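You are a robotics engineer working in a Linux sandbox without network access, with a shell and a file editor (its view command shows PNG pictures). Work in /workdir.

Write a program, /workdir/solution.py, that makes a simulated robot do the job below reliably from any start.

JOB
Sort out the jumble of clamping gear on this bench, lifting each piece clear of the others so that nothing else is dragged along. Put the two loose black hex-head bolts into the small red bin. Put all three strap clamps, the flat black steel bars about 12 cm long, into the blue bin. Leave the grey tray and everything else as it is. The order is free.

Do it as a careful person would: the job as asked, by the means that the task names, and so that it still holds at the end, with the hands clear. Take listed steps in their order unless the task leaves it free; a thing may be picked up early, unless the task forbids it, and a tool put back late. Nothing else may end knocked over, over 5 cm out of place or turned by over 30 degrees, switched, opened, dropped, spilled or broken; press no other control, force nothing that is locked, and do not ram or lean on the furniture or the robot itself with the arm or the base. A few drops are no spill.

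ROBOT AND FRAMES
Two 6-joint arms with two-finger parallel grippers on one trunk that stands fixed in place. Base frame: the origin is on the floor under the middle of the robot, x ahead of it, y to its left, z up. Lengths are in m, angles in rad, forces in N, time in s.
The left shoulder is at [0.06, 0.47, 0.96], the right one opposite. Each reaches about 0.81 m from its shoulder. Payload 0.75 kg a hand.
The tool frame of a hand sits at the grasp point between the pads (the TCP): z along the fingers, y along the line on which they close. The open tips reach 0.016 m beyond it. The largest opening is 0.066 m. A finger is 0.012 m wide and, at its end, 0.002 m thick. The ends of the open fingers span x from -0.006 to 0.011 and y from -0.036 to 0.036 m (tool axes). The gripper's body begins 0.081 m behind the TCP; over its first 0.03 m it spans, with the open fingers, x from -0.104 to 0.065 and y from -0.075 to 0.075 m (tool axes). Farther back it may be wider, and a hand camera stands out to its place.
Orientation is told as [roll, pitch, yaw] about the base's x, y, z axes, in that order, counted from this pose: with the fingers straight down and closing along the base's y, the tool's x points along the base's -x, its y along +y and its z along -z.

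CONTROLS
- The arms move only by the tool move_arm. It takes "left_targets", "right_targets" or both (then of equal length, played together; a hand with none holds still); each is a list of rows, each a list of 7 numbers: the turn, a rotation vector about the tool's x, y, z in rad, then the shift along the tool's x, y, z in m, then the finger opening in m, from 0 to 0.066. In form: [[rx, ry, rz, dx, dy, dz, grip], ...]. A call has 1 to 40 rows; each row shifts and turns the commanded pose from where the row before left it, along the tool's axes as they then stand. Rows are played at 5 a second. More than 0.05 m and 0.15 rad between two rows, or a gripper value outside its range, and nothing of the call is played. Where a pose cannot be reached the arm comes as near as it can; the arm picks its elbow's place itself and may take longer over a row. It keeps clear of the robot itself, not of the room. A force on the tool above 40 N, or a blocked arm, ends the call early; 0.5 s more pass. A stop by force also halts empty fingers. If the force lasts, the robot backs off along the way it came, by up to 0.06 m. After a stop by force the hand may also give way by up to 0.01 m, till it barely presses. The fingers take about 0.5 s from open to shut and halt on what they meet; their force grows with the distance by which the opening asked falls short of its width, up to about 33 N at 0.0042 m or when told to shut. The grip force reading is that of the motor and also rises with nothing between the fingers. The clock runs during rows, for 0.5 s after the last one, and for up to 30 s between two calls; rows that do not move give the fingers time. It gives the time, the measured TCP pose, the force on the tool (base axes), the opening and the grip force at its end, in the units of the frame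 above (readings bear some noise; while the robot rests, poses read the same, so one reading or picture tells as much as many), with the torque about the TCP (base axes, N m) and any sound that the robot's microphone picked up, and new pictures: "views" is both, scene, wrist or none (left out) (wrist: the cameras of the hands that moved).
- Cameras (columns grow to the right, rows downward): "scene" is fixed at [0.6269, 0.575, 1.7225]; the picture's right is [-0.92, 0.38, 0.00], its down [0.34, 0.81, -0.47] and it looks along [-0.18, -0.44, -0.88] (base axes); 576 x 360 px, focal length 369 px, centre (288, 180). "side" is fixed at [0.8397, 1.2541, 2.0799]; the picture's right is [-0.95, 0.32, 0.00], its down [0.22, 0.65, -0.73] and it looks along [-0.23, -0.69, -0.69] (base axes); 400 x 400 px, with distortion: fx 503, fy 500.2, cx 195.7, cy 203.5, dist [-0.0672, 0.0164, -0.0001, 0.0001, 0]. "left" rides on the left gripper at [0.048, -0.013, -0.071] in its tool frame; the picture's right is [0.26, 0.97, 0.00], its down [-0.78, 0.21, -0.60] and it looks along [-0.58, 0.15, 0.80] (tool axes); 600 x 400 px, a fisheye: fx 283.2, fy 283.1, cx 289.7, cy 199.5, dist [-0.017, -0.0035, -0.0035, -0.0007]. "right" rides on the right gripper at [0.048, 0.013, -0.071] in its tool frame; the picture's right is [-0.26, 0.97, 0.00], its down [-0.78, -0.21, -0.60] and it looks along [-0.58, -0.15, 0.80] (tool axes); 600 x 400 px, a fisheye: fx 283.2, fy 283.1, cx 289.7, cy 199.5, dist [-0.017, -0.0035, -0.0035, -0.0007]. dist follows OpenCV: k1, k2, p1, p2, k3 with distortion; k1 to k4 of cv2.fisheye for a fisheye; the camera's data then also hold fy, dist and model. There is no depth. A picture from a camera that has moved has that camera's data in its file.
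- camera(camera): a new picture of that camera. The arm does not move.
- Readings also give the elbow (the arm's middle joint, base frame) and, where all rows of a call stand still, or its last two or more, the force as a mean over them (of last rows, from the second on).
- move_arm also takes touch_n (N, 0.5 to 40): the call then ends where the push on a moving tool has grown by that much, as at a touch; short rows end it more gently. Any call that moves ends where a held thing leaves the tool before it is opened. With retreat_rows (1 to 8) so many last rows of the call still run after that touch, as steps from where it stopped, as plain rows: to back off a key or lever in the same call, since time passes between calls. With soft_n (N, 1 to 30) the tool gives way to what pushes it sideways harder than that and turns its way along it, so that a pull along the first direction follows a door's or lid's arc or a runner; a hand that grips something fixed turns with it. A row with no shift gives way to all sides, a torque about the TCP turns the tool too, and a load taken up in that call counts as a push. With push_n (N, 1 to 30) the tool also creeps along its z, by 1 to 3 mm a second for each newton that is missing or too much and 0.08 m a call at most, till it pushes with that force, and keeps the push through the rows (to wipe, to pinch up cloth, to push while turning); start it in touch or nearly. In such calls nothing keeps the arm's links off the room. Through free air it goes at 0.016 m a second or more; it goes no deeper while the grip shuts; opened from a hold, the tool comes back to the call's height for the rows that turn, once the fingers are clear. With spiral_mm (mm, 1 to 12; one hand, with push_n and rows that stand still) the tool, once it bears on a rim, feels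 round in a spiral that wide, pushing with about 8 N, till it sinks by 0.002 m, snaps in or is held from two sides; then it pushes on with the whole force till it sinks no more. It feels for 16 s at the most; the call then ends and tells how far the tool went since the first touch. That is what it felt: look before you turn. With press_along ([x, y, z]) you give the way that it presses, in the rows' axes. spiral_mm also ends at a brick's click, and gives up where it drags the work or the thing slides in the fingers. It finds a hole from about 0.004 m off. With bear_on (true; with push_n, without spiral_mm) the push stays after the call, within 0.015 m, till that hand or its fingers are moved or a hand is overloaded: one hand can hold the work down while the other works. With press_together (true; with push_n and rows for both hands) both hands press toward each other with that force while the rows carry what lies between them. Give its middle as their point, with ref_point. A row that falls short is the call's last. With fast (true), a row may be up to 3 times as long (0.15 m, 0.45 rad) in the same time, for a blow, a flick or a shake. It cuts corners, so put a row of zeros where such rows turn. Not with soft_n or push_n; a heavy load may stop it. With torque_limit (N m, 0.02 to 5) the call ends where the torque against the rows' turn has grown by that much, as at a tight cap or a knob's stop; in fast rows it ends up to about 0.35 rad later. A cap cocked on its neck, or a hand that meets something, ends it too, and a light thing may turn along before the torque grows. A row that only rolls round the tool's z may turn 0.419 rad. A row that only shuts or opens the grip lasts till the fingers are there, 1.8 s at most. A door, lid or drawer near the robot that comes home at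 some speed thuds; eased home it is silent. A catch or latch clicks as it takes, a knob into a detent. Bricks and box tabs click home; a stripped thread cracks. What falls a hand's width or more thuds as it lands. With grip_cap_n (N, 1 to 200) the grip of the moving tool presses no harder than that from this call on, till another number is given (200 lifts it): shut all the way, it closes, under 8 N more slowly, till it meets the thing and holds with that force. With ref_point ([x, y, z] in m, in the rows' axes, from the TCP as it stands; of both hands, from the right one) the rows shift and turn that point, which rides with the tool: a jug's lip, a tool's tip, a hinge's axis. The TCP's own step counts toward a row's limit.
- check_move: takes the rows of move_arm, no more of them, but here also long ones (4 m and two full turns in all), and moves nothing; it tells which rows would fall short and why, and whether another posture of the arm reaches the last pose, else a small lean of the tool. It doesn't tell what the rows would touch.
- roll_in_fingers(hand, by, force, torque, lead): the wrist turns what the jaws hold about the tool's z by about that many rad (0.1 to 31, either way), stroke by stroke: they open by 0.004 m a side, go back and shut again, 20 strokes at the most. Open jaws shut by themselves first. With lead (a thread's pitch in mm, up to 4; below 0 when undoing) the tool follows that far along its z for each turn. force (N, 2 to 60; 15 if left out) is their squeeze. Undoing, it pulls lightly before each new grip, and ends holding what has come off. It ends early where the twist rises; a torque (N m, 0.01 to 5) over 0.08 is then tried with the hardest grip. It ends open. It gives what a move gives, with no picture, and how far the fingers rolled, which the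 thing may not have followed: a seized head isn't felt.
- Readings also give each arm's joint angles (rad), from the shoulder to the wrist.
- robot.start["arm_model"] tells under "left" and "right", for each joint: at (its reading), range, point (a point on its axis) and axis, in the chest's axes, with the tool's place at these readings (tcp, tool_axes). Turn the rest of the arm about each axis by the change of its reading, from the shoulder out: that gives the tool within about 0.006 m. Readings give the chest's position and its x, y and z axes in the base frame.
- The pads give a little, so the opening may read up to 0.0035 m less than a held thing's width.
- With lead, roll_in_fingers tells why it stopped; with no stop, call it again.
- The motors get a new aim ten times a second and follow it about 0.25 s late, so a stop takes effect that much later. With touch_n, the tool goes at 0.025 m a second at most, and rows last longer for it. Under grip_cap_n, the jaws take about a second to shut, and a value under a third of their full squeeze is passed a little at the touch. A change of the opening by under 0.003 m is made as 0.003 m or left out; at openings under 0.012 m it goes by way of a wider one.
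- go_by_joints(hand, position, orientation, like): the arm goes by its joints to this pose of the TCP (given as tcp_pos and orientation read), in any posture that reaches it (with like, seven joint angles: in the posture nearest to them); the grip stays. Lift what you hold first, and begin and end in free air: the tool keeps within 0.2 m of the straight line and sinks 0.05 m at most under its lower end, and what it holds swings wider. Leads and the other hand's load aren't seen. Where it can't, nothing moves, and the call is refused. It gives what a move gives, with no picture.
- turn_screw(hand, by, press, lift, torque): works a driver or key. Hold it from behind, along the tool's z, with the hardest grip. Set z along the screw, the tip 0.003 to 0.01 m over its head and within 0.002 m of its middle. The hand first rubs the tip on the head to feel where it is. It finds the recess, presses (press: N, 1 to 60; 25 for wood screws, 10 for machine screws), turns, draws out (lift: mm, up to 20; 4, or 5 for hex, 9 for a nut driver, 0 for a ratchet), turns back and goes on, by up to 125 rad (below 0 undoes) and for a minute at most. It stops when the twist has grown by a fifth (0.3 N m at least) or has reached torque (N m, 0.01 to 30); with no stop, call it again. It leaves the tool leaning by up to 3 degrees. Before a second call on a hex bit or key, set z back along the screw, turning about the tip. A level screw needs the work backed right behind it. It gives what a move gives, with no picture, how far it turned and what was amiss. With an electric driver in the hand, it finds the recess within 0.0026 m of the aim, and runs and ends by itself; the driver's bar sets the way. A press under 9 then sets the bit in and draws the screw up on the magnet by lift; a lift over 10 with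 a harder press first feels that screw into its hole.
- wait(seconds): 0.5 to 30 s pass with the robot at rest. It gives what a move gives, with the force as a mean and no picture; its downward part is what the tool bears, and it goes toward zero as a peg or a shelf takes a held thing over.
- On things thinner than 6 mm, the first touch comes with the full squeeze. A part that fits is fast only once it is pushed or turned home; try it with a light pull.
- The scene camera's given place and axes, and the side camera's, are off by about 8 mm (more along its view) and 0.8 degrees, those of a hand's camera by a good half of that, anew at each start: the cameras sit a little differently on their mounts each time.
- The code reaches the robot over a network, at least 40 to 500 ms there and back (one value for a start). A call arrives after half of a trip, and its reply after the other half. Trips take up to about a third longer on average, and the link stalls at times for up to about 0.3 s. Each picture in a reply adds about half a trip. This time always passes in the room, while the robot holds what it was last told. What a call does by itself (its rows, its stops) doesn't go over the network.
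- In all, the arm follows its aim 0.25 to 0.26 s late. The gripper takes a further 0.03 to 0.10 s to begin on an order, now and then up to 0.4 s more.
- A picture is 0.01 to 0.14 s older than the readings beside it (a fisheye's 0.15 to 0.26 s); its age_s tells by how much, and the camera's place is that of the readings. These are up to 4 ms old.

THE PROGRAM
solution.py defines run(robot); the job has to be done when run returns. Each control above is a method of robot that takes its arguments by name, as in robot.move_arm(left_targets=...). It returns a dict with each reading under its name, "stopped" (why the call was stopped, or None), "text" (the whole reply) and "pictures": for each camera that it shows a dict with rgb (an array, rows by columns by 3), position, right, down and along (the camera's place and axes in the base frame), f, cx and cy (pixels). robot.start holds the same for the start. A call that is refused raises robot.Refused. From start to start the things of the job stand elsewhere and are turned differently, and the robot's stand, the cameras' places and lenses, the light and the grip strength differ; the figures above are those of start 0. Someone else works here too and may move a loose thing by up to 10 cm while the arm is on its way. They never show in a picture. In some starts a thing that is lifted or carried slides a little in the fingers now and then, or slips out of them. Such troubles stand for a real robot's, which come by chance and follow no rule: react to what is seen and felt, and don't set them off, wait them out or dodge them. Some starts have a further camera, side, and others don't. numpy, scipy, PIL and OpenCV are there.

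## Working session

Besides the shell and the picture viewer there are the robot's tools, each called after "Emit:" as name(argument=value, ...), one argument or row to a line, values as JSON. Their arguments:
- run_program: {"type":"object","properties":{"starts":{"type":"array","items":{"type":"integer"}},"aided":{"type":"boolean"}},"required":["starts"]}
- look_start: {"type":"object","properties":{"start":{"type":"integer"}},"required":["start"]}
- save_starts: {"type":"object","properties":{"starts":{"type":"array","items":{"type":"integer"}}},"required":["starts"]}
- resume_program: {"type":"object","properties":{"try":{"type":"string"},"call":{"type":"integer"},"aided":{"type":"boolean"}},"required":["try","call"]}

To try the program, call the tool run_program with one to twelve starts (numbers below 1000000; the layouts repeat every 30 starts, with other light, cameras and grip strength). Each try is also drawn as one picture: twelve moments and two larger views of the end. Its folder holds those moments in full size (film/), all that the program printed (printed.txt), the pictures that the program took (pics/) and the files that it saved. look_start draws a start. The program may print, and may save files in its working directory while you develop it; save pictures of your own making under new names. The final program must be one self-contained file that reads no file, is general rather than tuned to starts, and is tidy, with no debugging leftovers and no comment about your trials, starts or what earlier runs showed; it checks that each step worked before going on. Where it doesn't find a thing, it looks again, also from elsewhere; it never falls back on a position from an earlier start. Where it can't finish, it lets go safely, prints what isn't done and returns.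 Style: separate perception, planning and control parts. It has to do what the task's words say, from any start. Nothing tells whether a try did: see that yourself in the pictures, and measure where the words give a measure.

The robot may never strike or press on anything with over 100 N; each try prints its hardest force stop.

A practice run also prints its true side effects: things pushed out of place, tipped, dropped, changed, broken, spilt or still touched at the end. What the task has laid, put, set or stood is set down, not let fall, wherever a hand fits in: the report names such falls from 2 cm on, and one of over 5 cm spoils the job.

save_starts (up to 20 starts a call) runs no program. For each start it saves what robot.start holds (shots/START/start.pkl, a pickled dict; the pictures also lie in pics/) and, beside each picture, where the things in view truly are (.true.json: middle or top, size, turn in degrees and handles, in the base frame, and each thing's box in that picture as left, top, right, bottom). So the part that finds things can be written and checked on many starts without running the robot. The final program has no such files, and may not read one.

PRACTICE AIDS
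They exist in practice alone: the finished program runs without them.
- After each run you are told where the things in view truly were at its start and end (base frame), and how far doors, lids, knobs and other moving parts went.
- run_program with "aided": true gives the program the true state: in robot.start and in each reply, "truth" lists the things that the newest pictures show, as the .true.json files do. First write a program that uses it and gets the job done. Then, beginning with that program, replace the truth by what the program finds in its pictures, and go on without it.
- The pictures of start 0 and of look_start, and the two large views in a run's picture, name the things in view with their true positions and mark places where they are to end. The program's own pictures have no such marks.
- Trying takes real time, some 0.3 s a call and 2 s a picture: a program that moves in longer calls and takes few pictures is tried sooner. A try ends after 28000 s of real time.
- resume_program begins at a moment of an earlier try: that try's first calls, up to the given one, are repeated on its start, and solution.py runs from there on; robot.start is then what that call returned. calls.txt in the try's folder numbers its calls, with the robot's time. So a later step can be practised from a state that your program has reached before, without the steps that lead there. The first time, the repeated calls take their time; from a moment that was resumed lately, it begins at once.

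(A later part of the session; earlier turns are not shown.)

Emit:
run_program(
  starts=[200,201,202,203,204,205],
)

```text
start 200: the program ran to its end; ended at 321 s after 131 calls; force stops 0; side effects: none; picture: runs/029_start200/film.png
truly, at the start (base frame, m): long hex bolt middle [0.425, -0.085, 0.791], turned -120.0 degrees; reject bin middle [0.417, -0.258, 0.806], turned 19.0 degrees; long hex bolt middle [0.488, -0.08, 0.791], turned -70.0 degrees; strap clamp middle [0.474, 0.097, 0.799], turned 180.0 degrees; parts bin middle [0.588, 0.293, 0.812], turned -3.0 degrees; strap clamp middle [0.425, 0.024, 0.799], turned -90.0 degrees; strap clamp middle [0.488, 0.024, 0.799], turned -90.0 degrees; first bench front tapping arm elbow middle [0.559, -0.105, 1.24], turned to -0.0 degrees (shut -64.0, open 236.0); empty tap holder middle [0.445, 0.39, 0.813], turned 180.0 degrees; first bench front tapping arm lower bar middle [0.343, 0.0, 1.335], turned to -0.0 degrees (shut 9.0, open -56.0); first bench front tapping arm gas spring rod middle [0.504, -0.016, 1.283], turned to -0.0 degrees (shut -80.0, open 80.0); report tray middle [0.455, -0.01, 0.793], turned -90.0 degrees; first bench front tapping arm housing middle [0.707, 0.145, 1.095], turned to 0.0 degrees (shut -110.0, open 110.0); first bench front tapping arm gas spring middle [0.413, 0.029, 1.385], slid to -0.0 (shut -0.12, open 0.12); first bench front tapping arm upper bar middle [0.347, -0.001, 1.431], turned to -0.0 degrees (shut -61.0, open 14.0); empty tap holder middle [0.04, 0.148, 1.273], turned 180.0 degrees
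truly, at the end (base frame, m): long hex bolt middle [0.429, -0.275, 0.791], turned -169.0 degrees; reject bin middle [0.417, -0.258, 0.806], turned 19.0 degrees; long hex bolt middle [0.41, -0.242, 0.791], turned 1.0 degrees; strap clamp middle [0.55, 0.325, 0.799], turned -93.0 degrees; parts bin middle [0.587, 0.293, 0.812], turned -3.0 degrees; strap clamp middle [0.635, 0.322, 0.799], turned -91.0 degrees; strap clamp middle [0.586, 0.262, 0.799], turned -93.0 degrees; empty tap holder middle [0.445, 0.39, 0.813], turned 180.0 degrees; setting block middle [0.675, -0.34, 0.802], turned -132.0 degrees; first bench rear tapping arm housing middle [0.67, -0.57, 1.095], turned to 0.0 degrees (shut -110.0, open 110.0); shop rag middle [0.667, -0.209, 0.789], its own corners [[0.706, -0.14, 0.787], [0.62, -0.193, 0.777], [0.695, -0.281, 0.777], [0.611, -0.198, 0.777]], 40% lying open; first bench front tapping arm housing middle [0.707, 0.145, 1.095], turned to 0.0 degrees (shut -110.0, open 110.0); first bench rear tapping arm power switch middle [0.767, -0.45, 1.19], turned to 0.0 degrees (shut 0.0, open 90.0); adjustable wrench middle [0.787, -0.177, 0.784], turned -140.0 degrees; report tray middle [0.455, -0.01, 0.793], turned -90.0 degrees; first bench front tapping arm power switch middle [0.783, 0.28, 1.19], turned to 0.0 degrees (shut 0.0, open 90.0)
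truly, parts that move: first bench front tapping arm elbow turns from -64 (shut) to 236 (open) degrees: -0 at the start, -0 to -0 on the way, -0 at the end; first bench front tapping arm lower bar turns from 9 (shut) to -56 (open) degrees: -0 at the start, -0 to -0 on the way, -0 at the end; first bench front tapping arm gas spring rod turns from -80 (shut) to 80 (open) degrees: -0 at the start, -0 to -0 on the way, -0 at the end; first bench front tapping arm housing turns from -110 (shut) to 110 (open) degrees: 0 at the start, 0 to 0 on the way, 0 at the end; first bench front tapping arm gas spring slides from -120 (shut) to 120 (open) mm: -0 at the start, -0 to -0 on the way, -0 at the end; first bench front tapping arm upper bar turns from -61 (shut) to 14 (open) degrees: -0 at the start, -0 to -0 on the way, -0 at the end; first bench rear tapping arm housing turns from -110 (shut) to 110 (open) degrees: 0 at the start, 0 to 0 on the way, 0 at the end; first bench right drawer slides from 0 (shut) to 380 (open) mm: 0 at the start, 0 to 0 on the way, 0 at the end

start 201: the program ran to its end; ended at 300 s after 132 calls; force stops 0; side effects: none; picture: runs/029_start201/film.png
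truly, at the start (base frame, m): long hex bolt middle [0.425, -0.085, 0.791], turned -120.0 degrees; reject bin middle [0.399, -0.297, 0.806], turned -148.0 degrees; long hex bolt middle [0.488, -0.08, 0.791], turned -70.0 degrees; strap clamp middle [0.474, 0.097, 0.799], turned 180.0 degrees; parts bin middle [0.597, 0.337, 0.812], turned 87.0 degrees; strap clamp middle [0.425, 0.024, 0.799], turned -90.0 degrees; strap clamp middle [0.488, 0.024, 0.799], turned -90.0 degrees; first bench front tapping arm lower bar middle [0.343, 0.0, 1.335], turned to -0.0 degrees (shut 9.0, open -56.0); empty tap holder middle [0.04, 0.148, 1.273], turned 180.0 degrees; first bench front tapping arm gas spring rod middle [0.504, -0.016, 1.283], turned to -0.0 degrees (shut -80.0, open 80.0); first bench front tapping arm chuck middle [0.04, 0.148, 1.31], turned to -0.0 degrees (shut 0.0, open 360.0); first bench front tapping arm elbow middle [0.559, -0.105, 1.24], turned to -0.0 degrees (shut -64.0, open 236.0); first bench front tapping arm gas spring middle [0.413, 0.029, 1.385], slid to -0.0 (shut -0.12, open 0.12); first bench front tapping arm upper bar middle [0.347, -0.001, 1.431], turned to -0.0 degrees (shut -61.0, open 14.0); report tray middle [0.455, -0.01, 0.793], turned -90.0 degrees; empty tap holder middle [0.445, 0.39, 0.813], turned 180.0 degrees
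truly, at the end (base frame, m): long hex bolt middle [0.416, -0.316, 0.792], turned -149.0 degrees; reject bin middle [0.399, -0.297, 0.806], turned -148.0 degrees; long hex bolt middle [0.388, -0.273, 0.791], turned -127.0 degrees; strap clamp middle [0.533, 0.344, 0.799], turned -93.0 degrees; parts bin middle [0.597, 0.337, 0.812], turned 87.0 degrees; strap clamp middle [0.58, 0.333, 0.799], turned -95.0 degrees; strap clamp middle [0.619, 0.333, 0.799], turned -94.0 degrees; empty tap holder middle [0.445, 0.39, 0.813], turned 180.0 degrees; setting block middle [0.675, -0.34, 0.802], turned -132.0 degrees; first bench rear tapping arm housing middle [0.67, -0.57, 1.095], turned to 0.0 degrees (shut -110.0, open 110.0); shop rag middle [0.667, -0.209, 0.789], its own corners [[0.706, -0.14, 0.787], [0.62, -0.193, 0.777], [0.695, -0.281, 0.777], [0.611, -0.198, 0.777]], 40% lying open; first bench front tapping arm housing middle [0.707, 0.145, 1.095], turned to 0.0 degrees (shut -110.0, open 110.0); first bench rear tapping arm power switch middle [0.767, -0.45, 1.19], turned to 0.0 degrees (shut 0.0, open 90.0); adjustable wrench middle [0.787, -0.177, 0.784], turned -140.0 degrees; report tray middle [0.455, -0.01, 0.793], turned -90.0 degrees; first bench front tapping arm power switch middle [0.783, 0.28, 1.19], turned to 0.0 degrees (shut 0.0, open 90.0)
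truly, parts that move: first bench front tapping arm lower bar turns from 9 (shut) to -56 (open) degrees: -0 at the start, -0 to -0 on the way, -0 at the end; first bench front tapping arm gas spring rod turns from -80 (shut) to 80 (open) degrees: -0 at the start, -0 to -0 on the way, -0 at the end; first bench front tapping arm chuck turns from 0 (shut) to 360 (open) degrees: -0 at the start, -0 to -0 on the way, -0 at the end; first bench front tapping arm elbow turns from -64 (shut) to 236 (open) degrees: -0 at the start, -0 to -0 on the way, -0 at the end; first bench front tapping arm gas spring slides from -120 (shut) to 120 (open) mm: -0 at the start, -0 to -0 on the way, -0 at the end; first bench front tapping arm upper bar turns from -61 (shut) to 14 (open) degrees: -0 at the start, -0 to -0 on the way, -0 at the end; first bench rear tapping arm housing turns from -110 (shut) to 110 (open) degrees: 0 at the start, 0 to 0 on the way, 0 at the end; first bench right drawer slides from 0 (shut) to 380 (open) mm: 0 at the start, 0 to 0 on the way, 0 at the end

start 202: the program ran to its end; ended at 368 s after 139 calls; force stops 0; side effects: none; picture: runs/029_start202/film.png
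truly, at the start (base frame, m): long hex bolt middle [0.375, -0.035, 0.791], turned -120.0 degrees; reject bin middle [0.369, -0.274, 0.806], turned -133.0 degrees; long hex bolt middle [0.438, -0.03, 0.791], turned -70.0 degrees; strap clamp middle [0.424, 0.147, 0.799], turned 180.0 degrees; parts bin middle [0.601, 0.325, 0.812], turned -32.0 degrees; strap clamp middle [0.375, 0.074, 0.799], turned -90.0 degrees; strap clamp middle [0.438, 0.074, 0.799], turned -90.0 degrees; first bench front tapping arm elbow middle [0.509, -0.055, 1.24], turned to -0.0 degrees (shut -64.0, open 236.0); report tray middle [0.405, 0.04, 0.793], turned -90.0 degrees; first bench front tapping arm gas spring rod middle [0.454, 0.034, 1.283], turned to -0.0 degrees (shut -80.0, open 80.0); first bench front tapping arm housing middle [0.657, 0.195, 1.095], turned to 0.0 degrees (shut -110.0, open 110.0); empty tap holder middle [0.395, 0.44, 0.813], turned 180.0 degrees; first bench front tapping arm lower bar middle [0.293, 0.05, 1.335], turned to -0.0 degrees (shut 9.0, open -56.0); shop rag middle [0.617, -0.159, 0.789], its own corners [[0.656, -0.09, 0.787], [0.57, -0.142, 0.777], [0.645, -0.23, 0.777], [0.561, -0.147, 0.777]], 40% lying open; first bench front tapping arm gas spring middle [0.363, 0.079, 1.385], slid to -0.0 (shut -0.12, open 0.12); shop rag middle [0.617, 0.049, 0.787], its own corners [[0.665, 0.082, 0.777], [0.585, 0.039, 0.777], [0.52, 0.01, 0.777], [0.692, 0.0, 0.777]], 49% lying open
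truly, at the end (base frame, m): long hex bolt middle [0.391, -0.286, 0.792], turned -132.0 degrees; reject bin middle [0.369, -0.274, 0.806], turned -133.0 degrees; long hex bolt middle [0.36, -0.259, 0.79], turned -112.0 degrees; strap clamp middle [0.578, 0.265, 0.799], turned -53.0 degrees; parts bin middle [0.601, 0.324, 0.812], turned -32.0 degrees; strap clamp middle [0.614, 0.337, 0.799], turned -52.0 degrees; strap clamp middle [0.591, 0.304, 0.799], turned -51.0 degrees; empty tap holder middle [0.395, 0.44, 0.813], turned 180.0 degrees; setting block middle [0.625, -0.29, 0.802], turned -132.0 degrees; first bench rear tapping arm housing middle [0.62, -0.52, 1.095], turned to 0.0 degrees (shut -110.0, open 110.0); shop rag middle [0.617, -0.159, 0.789], its own corners [[0.656, -0.09, 0.787], [0.57, -0.142, 0.777], [0.645, -0.23, 0.777], [0.561, -0.147, 0.777]], 40% lying open; first bench front tapping arm housing middle [0.657, 0.195, 1.095], turned to 0.0 degrees (shut -110.0, open 110.0); first bench rear tapping arm power switch middle [0.718, -0.399, 1.19], turned to 0.0 degrees (shut 0.0, open 90.0); first bench front tapping arm power switch middle [0.733, 0.33, 1.19], turned to 0.0 degrees (shut 0.0, open 90.0); adjustable wrench middle [0.737, -0.127, 0.784], turned -140.0 degrees; report tray middle [0.405, 0.04, 0.793], turned -90.0 degrees
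truly, parts that move: first bench front tapping arm elbow turns from -64 (shut) to 236 (open) degrees: -0 at the start, -0 to -0 on the way, -0 at the end; first bench front tapping arm gas spring rod turns from -80 (shut) to 80 (open) degrees: -0 at the start, -0 to -0 on the way, -0 at the end; first bench front tapping arm housing turns from -110 (shut) to 110 (open) degrees: 0 at the start, 0 to 0 on the way, 0 at the end; first bench front tapping arm lower bar turns from 9 (shut) to -56 (open) degrees: -0 at the start, -0 to -0 on the way, -0 at the end; first bench front tapping arm gas spring slides from -120 (shut) to 120 (open) mm: -0 at the start, -0 to -0 on the way, -0 at the end; first bench rear tapping arm housing turns from -110 (shut) to 110 (open) degrees: 0 at the start, 0 to 0 on the way, 0 at the end; first bench rear tapping arm power switch turns from 0 (shut) to 90 (open) degrees: 0 at the start, 0 to 0 on the way, 0 at the end; first bench left drawer slides from 0 (shut) to 380 (open) mm: 0 at the start, 0 to 0 on the way, 0 at the end

start 203: the program ran to its end; ended at 341 s after 131 calls; force stops 0; side effects: none; picture: runs/029_start203/film.png
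truly, at the start (base frame, m): long hex bolt middle [0.425, -0.135, 0.791], turned -120.0 degrees; reject bin middle [0.418, -0.419, 0.806], turned 126.0 degrees; long hex bolt middle [0.488, -0.13, 0.791], turned -70.0 degrees; strap clamp middle [0.474, 0.047, 0.799], turned 180.0 degrees; parts bin middle [0.655, 0.259, 0.812], turned 2.0 degrees; strap clamp middle [0.425, -0.026, 0.799], turned -90.0 degrees; strap clamp middle [0.488, -0.026, 0.799], turned -90.0 degrees; report tray middle [0.455, -0.06, 0.793], turned -90.0 degrees; first bench front tapping arm lower bar middle [0.343, -0.05, 1.335], turned to -0.0 degrees (shut 9.0, open -56.0); first bench front tapping arm elbow middle [0.559, -0.155, 1.24], turned to -0.0 degrees (shut -64.0, open 236.0); first bench front tapping arm gas spring rod middle [0.504, -0.066, 1.283], turned to -0.0 degrees (shut -80.0, open 80.0); empty tap holder middle [0.445, 0.34, 0.813], turned 180.0 degrees; empty tap holder middle [0.04, 0.099, 1.273], turned -180.0 degrees; first bench front tapping arm gas spring middle [0.413, -0.021, 1.385], slid to -0.0 (shut -0.12, open 0.12); first bench front tapping arm chuck middle [0.04, 0.099, 1.31], turned to -0.0 degrees (shut 0.0, open 360.0); first bench front tapping arm housing middle [0.707, 0.095, 1.095], turned to 0.0 degrees (shut -110.0, open 110.0)
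truly, at the end (base frame, m): long hex bolt middle [0.438, -0.403, 0.791], turned 135.0 degrees; reject bin middle [0.42, -0.419, 0.806], turned 127.0 degrees; long hex bolt middle [0.409, -0.427, 0.79], turned -52.0 degrees; strap clamp middle [0.659, 0.197, 0.799], turned 174.0 degrees; parts bin middle [0.656, 0.259, 0.812], turned 3.0 degrees; strap clamp middle [0.697, 0.292, 0.799], turned -68.0 degrees; strap clamp middle [0.654, 0.286, 0.799], turned -67.0 degrees; empty tap holder middle [0.445, 0.34, 0.813], turned 180.0 degrees; setting block middle [0.675, -0.39, 0.802], turned -132.0 degrees; shop rag middle [0.667, -0.259, 0.789], its own corners [[0.706, -0.19, 0.787], [0.62, -0.242, 0.777], [0.695, -0.33, 0.777], [0.611, -0.247, 0.777]], 40% lying open; first bench rear tapping arm housing middle [0.67, -0.62, 1.095], turned to 0.0 degrees (shut -110.0, open 110.0); report tray middle [0.456, -0.061, 0.793], turned -90.0 degrees; adjustable wrench middle [0.787, -0.227, 0.784], turned -140.0 degrees; first bench front tapping arm elbow middle [0.56, -0.155, 1.24], turned to -0.0 degrees (shut -64.0, open 236.0); first bench rear tapping arm power switch middle [0.768, -0.499, 1.19], turned to 0.0 degrees (shut 0.0, open 90.0); first bench front tapping arm housing middle [0.708, 0.095, 1.095], turned to 0.1 degrees (shut -110.0, open 110.0)
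truly, parts that move: first bench front tapping arm lower bar turns from 9 (shut) to -56 (open) degrees: -0 at the start, -0 to -0 on the way, -0 at the end; first bench front tapping arm elbow turns from -64 (shut) to 236 (open) degrees: -0 at the start, -0 to -0 on the way, -0 at the end; first bench front tapping arm gas spring rod turns from -80 (shut) to 80 (open) degrees: -0 at the start, -0 to -0 on the way, -0 at the end; first bench front tapping arm gas spring slides from -120 (shut) to 120 (open) mm: -0 at the start, -0 to -0 on the way, -0 at the end; first bench front tapping arm chuck turns from 0 (shut) to 360 (open) degrees: -0 at the start, -0 to -0 on the way, -0 at the end; first bench front tapping arm housing turns from -110 (shut) to 110 (open) degrees: 0 at the start, 0 to 0.1 on the way, 0.1 at the end; first bench rear tapping arm housing turns from -110 (shut) to 110 (open) degrees: 0 at the start, 0 to 0 on the way, 0 at the end; first bench right drawer slides from 0 (shut) to 380 (open) mm: 0 at the start, 0 to 0 on the way, 0 at the end

start 204: the program ran to its end; ended at 389 s after 161 calls; force stops 0; side effects: none; picture: runs/029_start204/film.png
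truly, at the start (base frame, m): long hex bolt middle [0.375, -0.085, 0.791], turned -120.0 degrees; reject bin middle [0.417, -0.23, 0.806], turned 176.0 degrees; long hex bolt middle [0.438, -0.08, 0.791], turned -70.0 degrees; strap clamp middle [0.424, 0.097, 0.799], turned 180.0 degrees; parts bin middle [0.6, 0.316, 0.812], turned 44.0 degrees; strap clamp middle [0.375, 0.024, 0.799], turned -90.0 degrees; strap clamp middle [0.438, 0.024, 0.799], turned -90.0 degrees; first bench front tapping arm lower bar middle [0.293, 0.0, 1.335], turned to -0.0 degrees (shut 9.0, open -56.0); first bench front tapping arm gas spring rod middle [0.454, -0.016, 1.283], turned to -0.0 degrees (shut -80.0, open 80.0); first bench front tapping arm elbow middle [0.509, -0.105, 1.24], turned to -0.0 degrees (shut -64.0, open 236.0); first bench front tapping arm gas spring middle [0.363, 0.029, 1.385], slid to -0.0 (shut -0.12, open 0.12); report tray middle [0.405, -0.01, 0.793], turned -90.0 degrees; first bench front tapping arm housing middle [0.657, 0.145, 1.095], turned to 0.0 degrees (shut -110.0, open 110.0); first bench front tapping arm upper bar middle [0.297, -0.001, 1.431], turned to -0.0 degrees (shut -61.0, open 14.0); empty tap holder middle [-0.01, 0.149, 1.273], turned 180.0 degrees; empty tap holder middle [0.395, 0.39, 0.813], turned 180.0 degrees
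truly, at the end (base frame, m): long hex bolt middle [0.416, -0.248, 0.792], turned -173.0 degrees; reject bin middle [0.417, -0.23, 0.806], turned 176.0 degrees; long hex bolt middle [0.419, -0.212, 0.792], turned -12.0 degrees; strap clamp middle [0.619, 0.299, 0.799], turned -126.0 degrees; parts bin middle [0.6, 0.316, 0.812], turned 44.0 degrees; strap clamp middle [0.552, 0.356, 0.799], turned -116.0 degrees; strap clamp middle [0.584, 0.329, 0.799], turned -117.0 degrees; empty tap holder middle [0.395, 0.39, 0.813], turned 180.0 degrees; setting block middle [0.625, -0.34, 0.802], turned -132.0 degrees; first bench rear tapping arm housing middle [0.62, -0.57, 1.095], turned to 0.0 degrees (shut -110.0, open 110.0); shop rag middle [0.617, -0.209, 0.789], its own corners [[0.656, -0.14, 0.787], [0.57, -0.193, 0.777], [0.645, -0.281, 0.777], [0.561, -0.198, 0.777]], 40% lying open; first bench rear tapping arm power switch middle [0.717, -0.45, 1.19], turned to 0.0 degrees (shut 0.0, open 90.0); first bench front tapping arm housing middle [0.657, 0.145, 1.095], turned to 0.0 degrees (shut -110.0, open 110.0); adjustable wrench middle [0.737, -0.177, 0.784], turned -140.0 degrees; first bench front tapping arm power switch middle [0.733, 0.28, 1.19], turned to 0.0 degrees (shut 0.0, open 90.0); report tray middle [0.406, -0.011, 0.793], turned -90.0 degrees
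truly, parts that move: first bench front tapping arm lower bar turns from 9 (shut) to -56 (open) degrees: -0 at the start, -0 to -0 on the way, -0 at the end; first bench front tapping arm gas spring rod turns from -80 (shut) to 80 (open) degrees: -0 at the start, -0 to -0 on the way, -0 at the end; first bench front tapping arm elbow turns from -64 (shut) to 236 (open) degrees: -0 at the start, -0 to -0 on the way, -0 at the end; first bench front tapping arm gas spring slides from -120 (shut) to 120 (open) mm: -0 at the start, -0 to -0 on the way, -0 at the end; first bench front tapping arm housing turns from -110 (shut) to 110 (open) degrees: 0 at the start, 0 to 0 on the way, 0 at the end; first bench front tapping arm upper bar turns from -61 (shut) to 14 (open) degrees: -0 at the start, -0 to -0 on the way, -0 at the end; first bench rear tapping arm housing turns from -110 (shut) to 110 (open) degrees: 0 at the start, 0 to 0 on the way, 0 at the end; first bench rear tapping arm power switch turns from 0 (shut) to 90 (open) degrees: 0 at the start, 0 to 0 on the way, 0 at the end
Setback: the strap clamp slipped out
Setback: the bolt slipped out

start 205: the program ran to its end; ended at 302 s after 136 calls; force stops 0; side effects: none; picture: runs/029_start205/film.png
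truly, at the start (base frame, m): long hex bolt middle [0.425, -0.135, 0.791], turned -120.0 degrees; reject bin middle [0.426, -0.398, 0.806], turned 101.0 degrees; long hex bolt middle [0.488, -0.13, 0.791], turned -70.0 degrees; strap clamp middle [0.474, 0.047, 0.799], turned 180.0 degrees; parts bin middle [0.622, 0.265, 0.812], turned 6.0 degrees; strap clamp middle [0.425, -0.026, 0.799], turned -90.0 degrees; strap clamp middle [0.488, -0.026, 0.799], turned -90.0 degrees; first bench front tapping arm elbow middle [0.559, -0.155, 1.24], turned to -0.0 degrees (shut -64.0, open 236.0); report tray middle [0.455, -0.06, 0.793], turned -90.0 degrees; first bench front tapping arm gas spring rod middle [0.504, -0.066, 1.283], turned to -0.0 degrees (shut -80.0, open 80.0); empty tap holder middle [0.445, 0.34, 0.813], turned 180.0 degrees; first bench front tapping arm lower bar middle [0.343, -0.05, 1.335], turned to -0.0 degrees (shut 9.0, open -56.0); empty tap holder middle [0.04, 0.098, 1.273], turned 180.0 degrees; first bench front tapping arm housing middle [0.707, 0.095, 1.095], turned to 0.0 degrees (shut -110.0, open 110.0); first bench front tapping arm gas spring middle [0.413, -0.021, 1.385], slid to -0.0 (shut -0.12, open 0.12); shop rag middle [0.667, -0.259, 0.789], its own corners [[0.706, -0.19, 0.787], [0.62, -0.243, 0.777], [0.695, -0.331, 0.777], [0.611, -0.248, 0.777]], 40% lying open
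truly, at the end (base frame, m): long hex bolt middle [0.448, -0.387, 0.792], turned -88.0 degrees; reject bin middle [0.428, -0.394, 0.806], turned 99.0 degrees; long hex bolt middle [0.407, -0.399, 0.792], turned -88.0 degrees; strap clamp middle [0.583, 0.29, 0.799], turned -74.0 degrees; parts bin middle [0.619, 0.265, 0.812], turned 6.0 degrees; strap clamp middle [0.658, 0.296, 0.799], turned -83.0 degrees; strap clamp middle [0.623, 0.259, 0.799], turned -82.0 degrees; empty tap holder middle [0.445, 0.34, 0.813], turned 180.0 degrees; setting block middle [0.675, -0.39, 0.802], turned -132.0 degrees; shop rag middle [0.667, -0.259, 0.789], its own corners [[0.706, -0.19, 0.787], [0.62, -0.243, 0.777], [0.695, -0.331, 0.777], [0.611, -0.248, 0.777]], 40% lying open; first bench rear tapping arm housing middle [0.67, -0.62, 1.095], turned to 0.0 degrees (shut -110.0, open 110.0); report tray middle [0.456, -0.06, 0.793], turned -90.0 degrees; adjustable wrench middle [0.787, -0.227, 0.784], turned -140.0 degrees; first bench rear tapping arm power switch middle [0.767, -0.5, 1.19], turned to 0.0 degrees (shut 0.0, open 90.0); first bench front tapping arm elbow middle [0.559, -0.155, 1.24], turned to -0.0 degrees (shut -64.0, open 236.0); first bench front tapping arm housing middle [0.707, 0.095, 1.095], turned to 0.0 degrees (shut -110.0, open 110.0)
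truly, parts that move: first bench front tapping arm elbow turns from -64 (shut) to 236 (open) degrees: -0 at the start, -0 to -0 on the way, -0 at the end; first bench front tapping arm gas spring rod turns from -80 (shut) to 80 (open) degrees: -0 at the start, -0 to -0 on the way, -0 at the end; first bench front tapping arm lower bar turns from 9 (shut) to -56 (open) degrees: -0 at the start, -0 to -0 on the way, -0 at the end; first bench front tapping arm housing turns from -110 (shut) to 110 (open) degrees: 0 at the start, 0 to 0 on the way, 0 at the end; first bench front tapping arm gas spring slides from -120 (shut) to 120 (open) mm: -0 at the start, -0 to -0 on the way, -0 at the end; first bench rear tapping arm housing turns from -110 (shut) to 110 (open) degrees: 0 at the start, 0 to 0 on the way, 0 at the end; first bench right drawer slides from 0 (shut) to 380 (open) mm: 0 at the start, 0 to 0 on the way, 0 at the end; first bench left drawer slides from 0 (shut) to 380 (open) mm: 0 at the start, 0 to 0 on the way, 0 at the end
```

```bash
cd /workdir && cat > dev/inbin.py <<'E'
import numpy as np,sys
# line: start  red x y yaw  b b  blue x y yaw  c c c
for l in sys.stdin:
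    v=list(map(float,l.split())); out=[]
    for (x,y,a),pts,half in ((v[1:4],v[4:8],(.051,.066)),(v[8:11],v[11:17],(.0785,.106))):
        a=np.radians(a); R=np.array([[np.cos(a),-np.sin(a)],[np.sin(a),np.cos(a)]])
        out.append(((half-np.abs((np.reshape(pts,(-1,2))-(x,y))@R)).min(1)*1e3).round().astype(int).tolist())
    print(int(v[0]),'mm inside the nearest wall: bolts',out[0],'clamps',out[1])
E
python3 dev/inbin.py <<'E'
200 .417 -.258 19 .429 -.275 .41 -.242 .587 .293 -3 .55 .325 .635 .322 .586 .262
201 .399 -.297 -148 .416 -.316 .388 -.273 .597 .337 87 .533 .344 .58 .333 .619 .333
202 .369 -.274 -133 .391 -.286 .36 -.259 .601 .324 -32 .578 .265 .614 .337 .591 .304
203 .42 -.419 127 .438 -.403 .409 -.427 .656 .259 3 .659 .197 .697 .292 .654 .286
204 .417 -.23 176 .416 -.248 .419 -.212 .6 .316 44 .619 .299 .552 .356 .584 .329
205 .428 -.394 99 .448 -.387 .407 -.399 .619 .265 6 .583 .29 .658 .296 .623 .259
E
md5sum solution.py
```

```text
200 mm inside the nearest wall: bolts [45, 49] clamps [40, 32, 75]
201 mm inside the nearest wall: bolts [41, 40] clamps [42, 74, 76]
202 mm inside the nearest wall: bolts [42, 46] clamps [44, 74, 76]
203 mm inside the nearest wall: bolts [42, 51] clamps [44, 36, 78]
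204 mm inside the nearest wall: bolts [48, 48] clamps [77, 44, 76]
205 mm inside the nearest wall: bolts [45, 44] clamps [45, 36, 75]
a292287f45f93f6d7572e62fb5f187ac  solution.py
```

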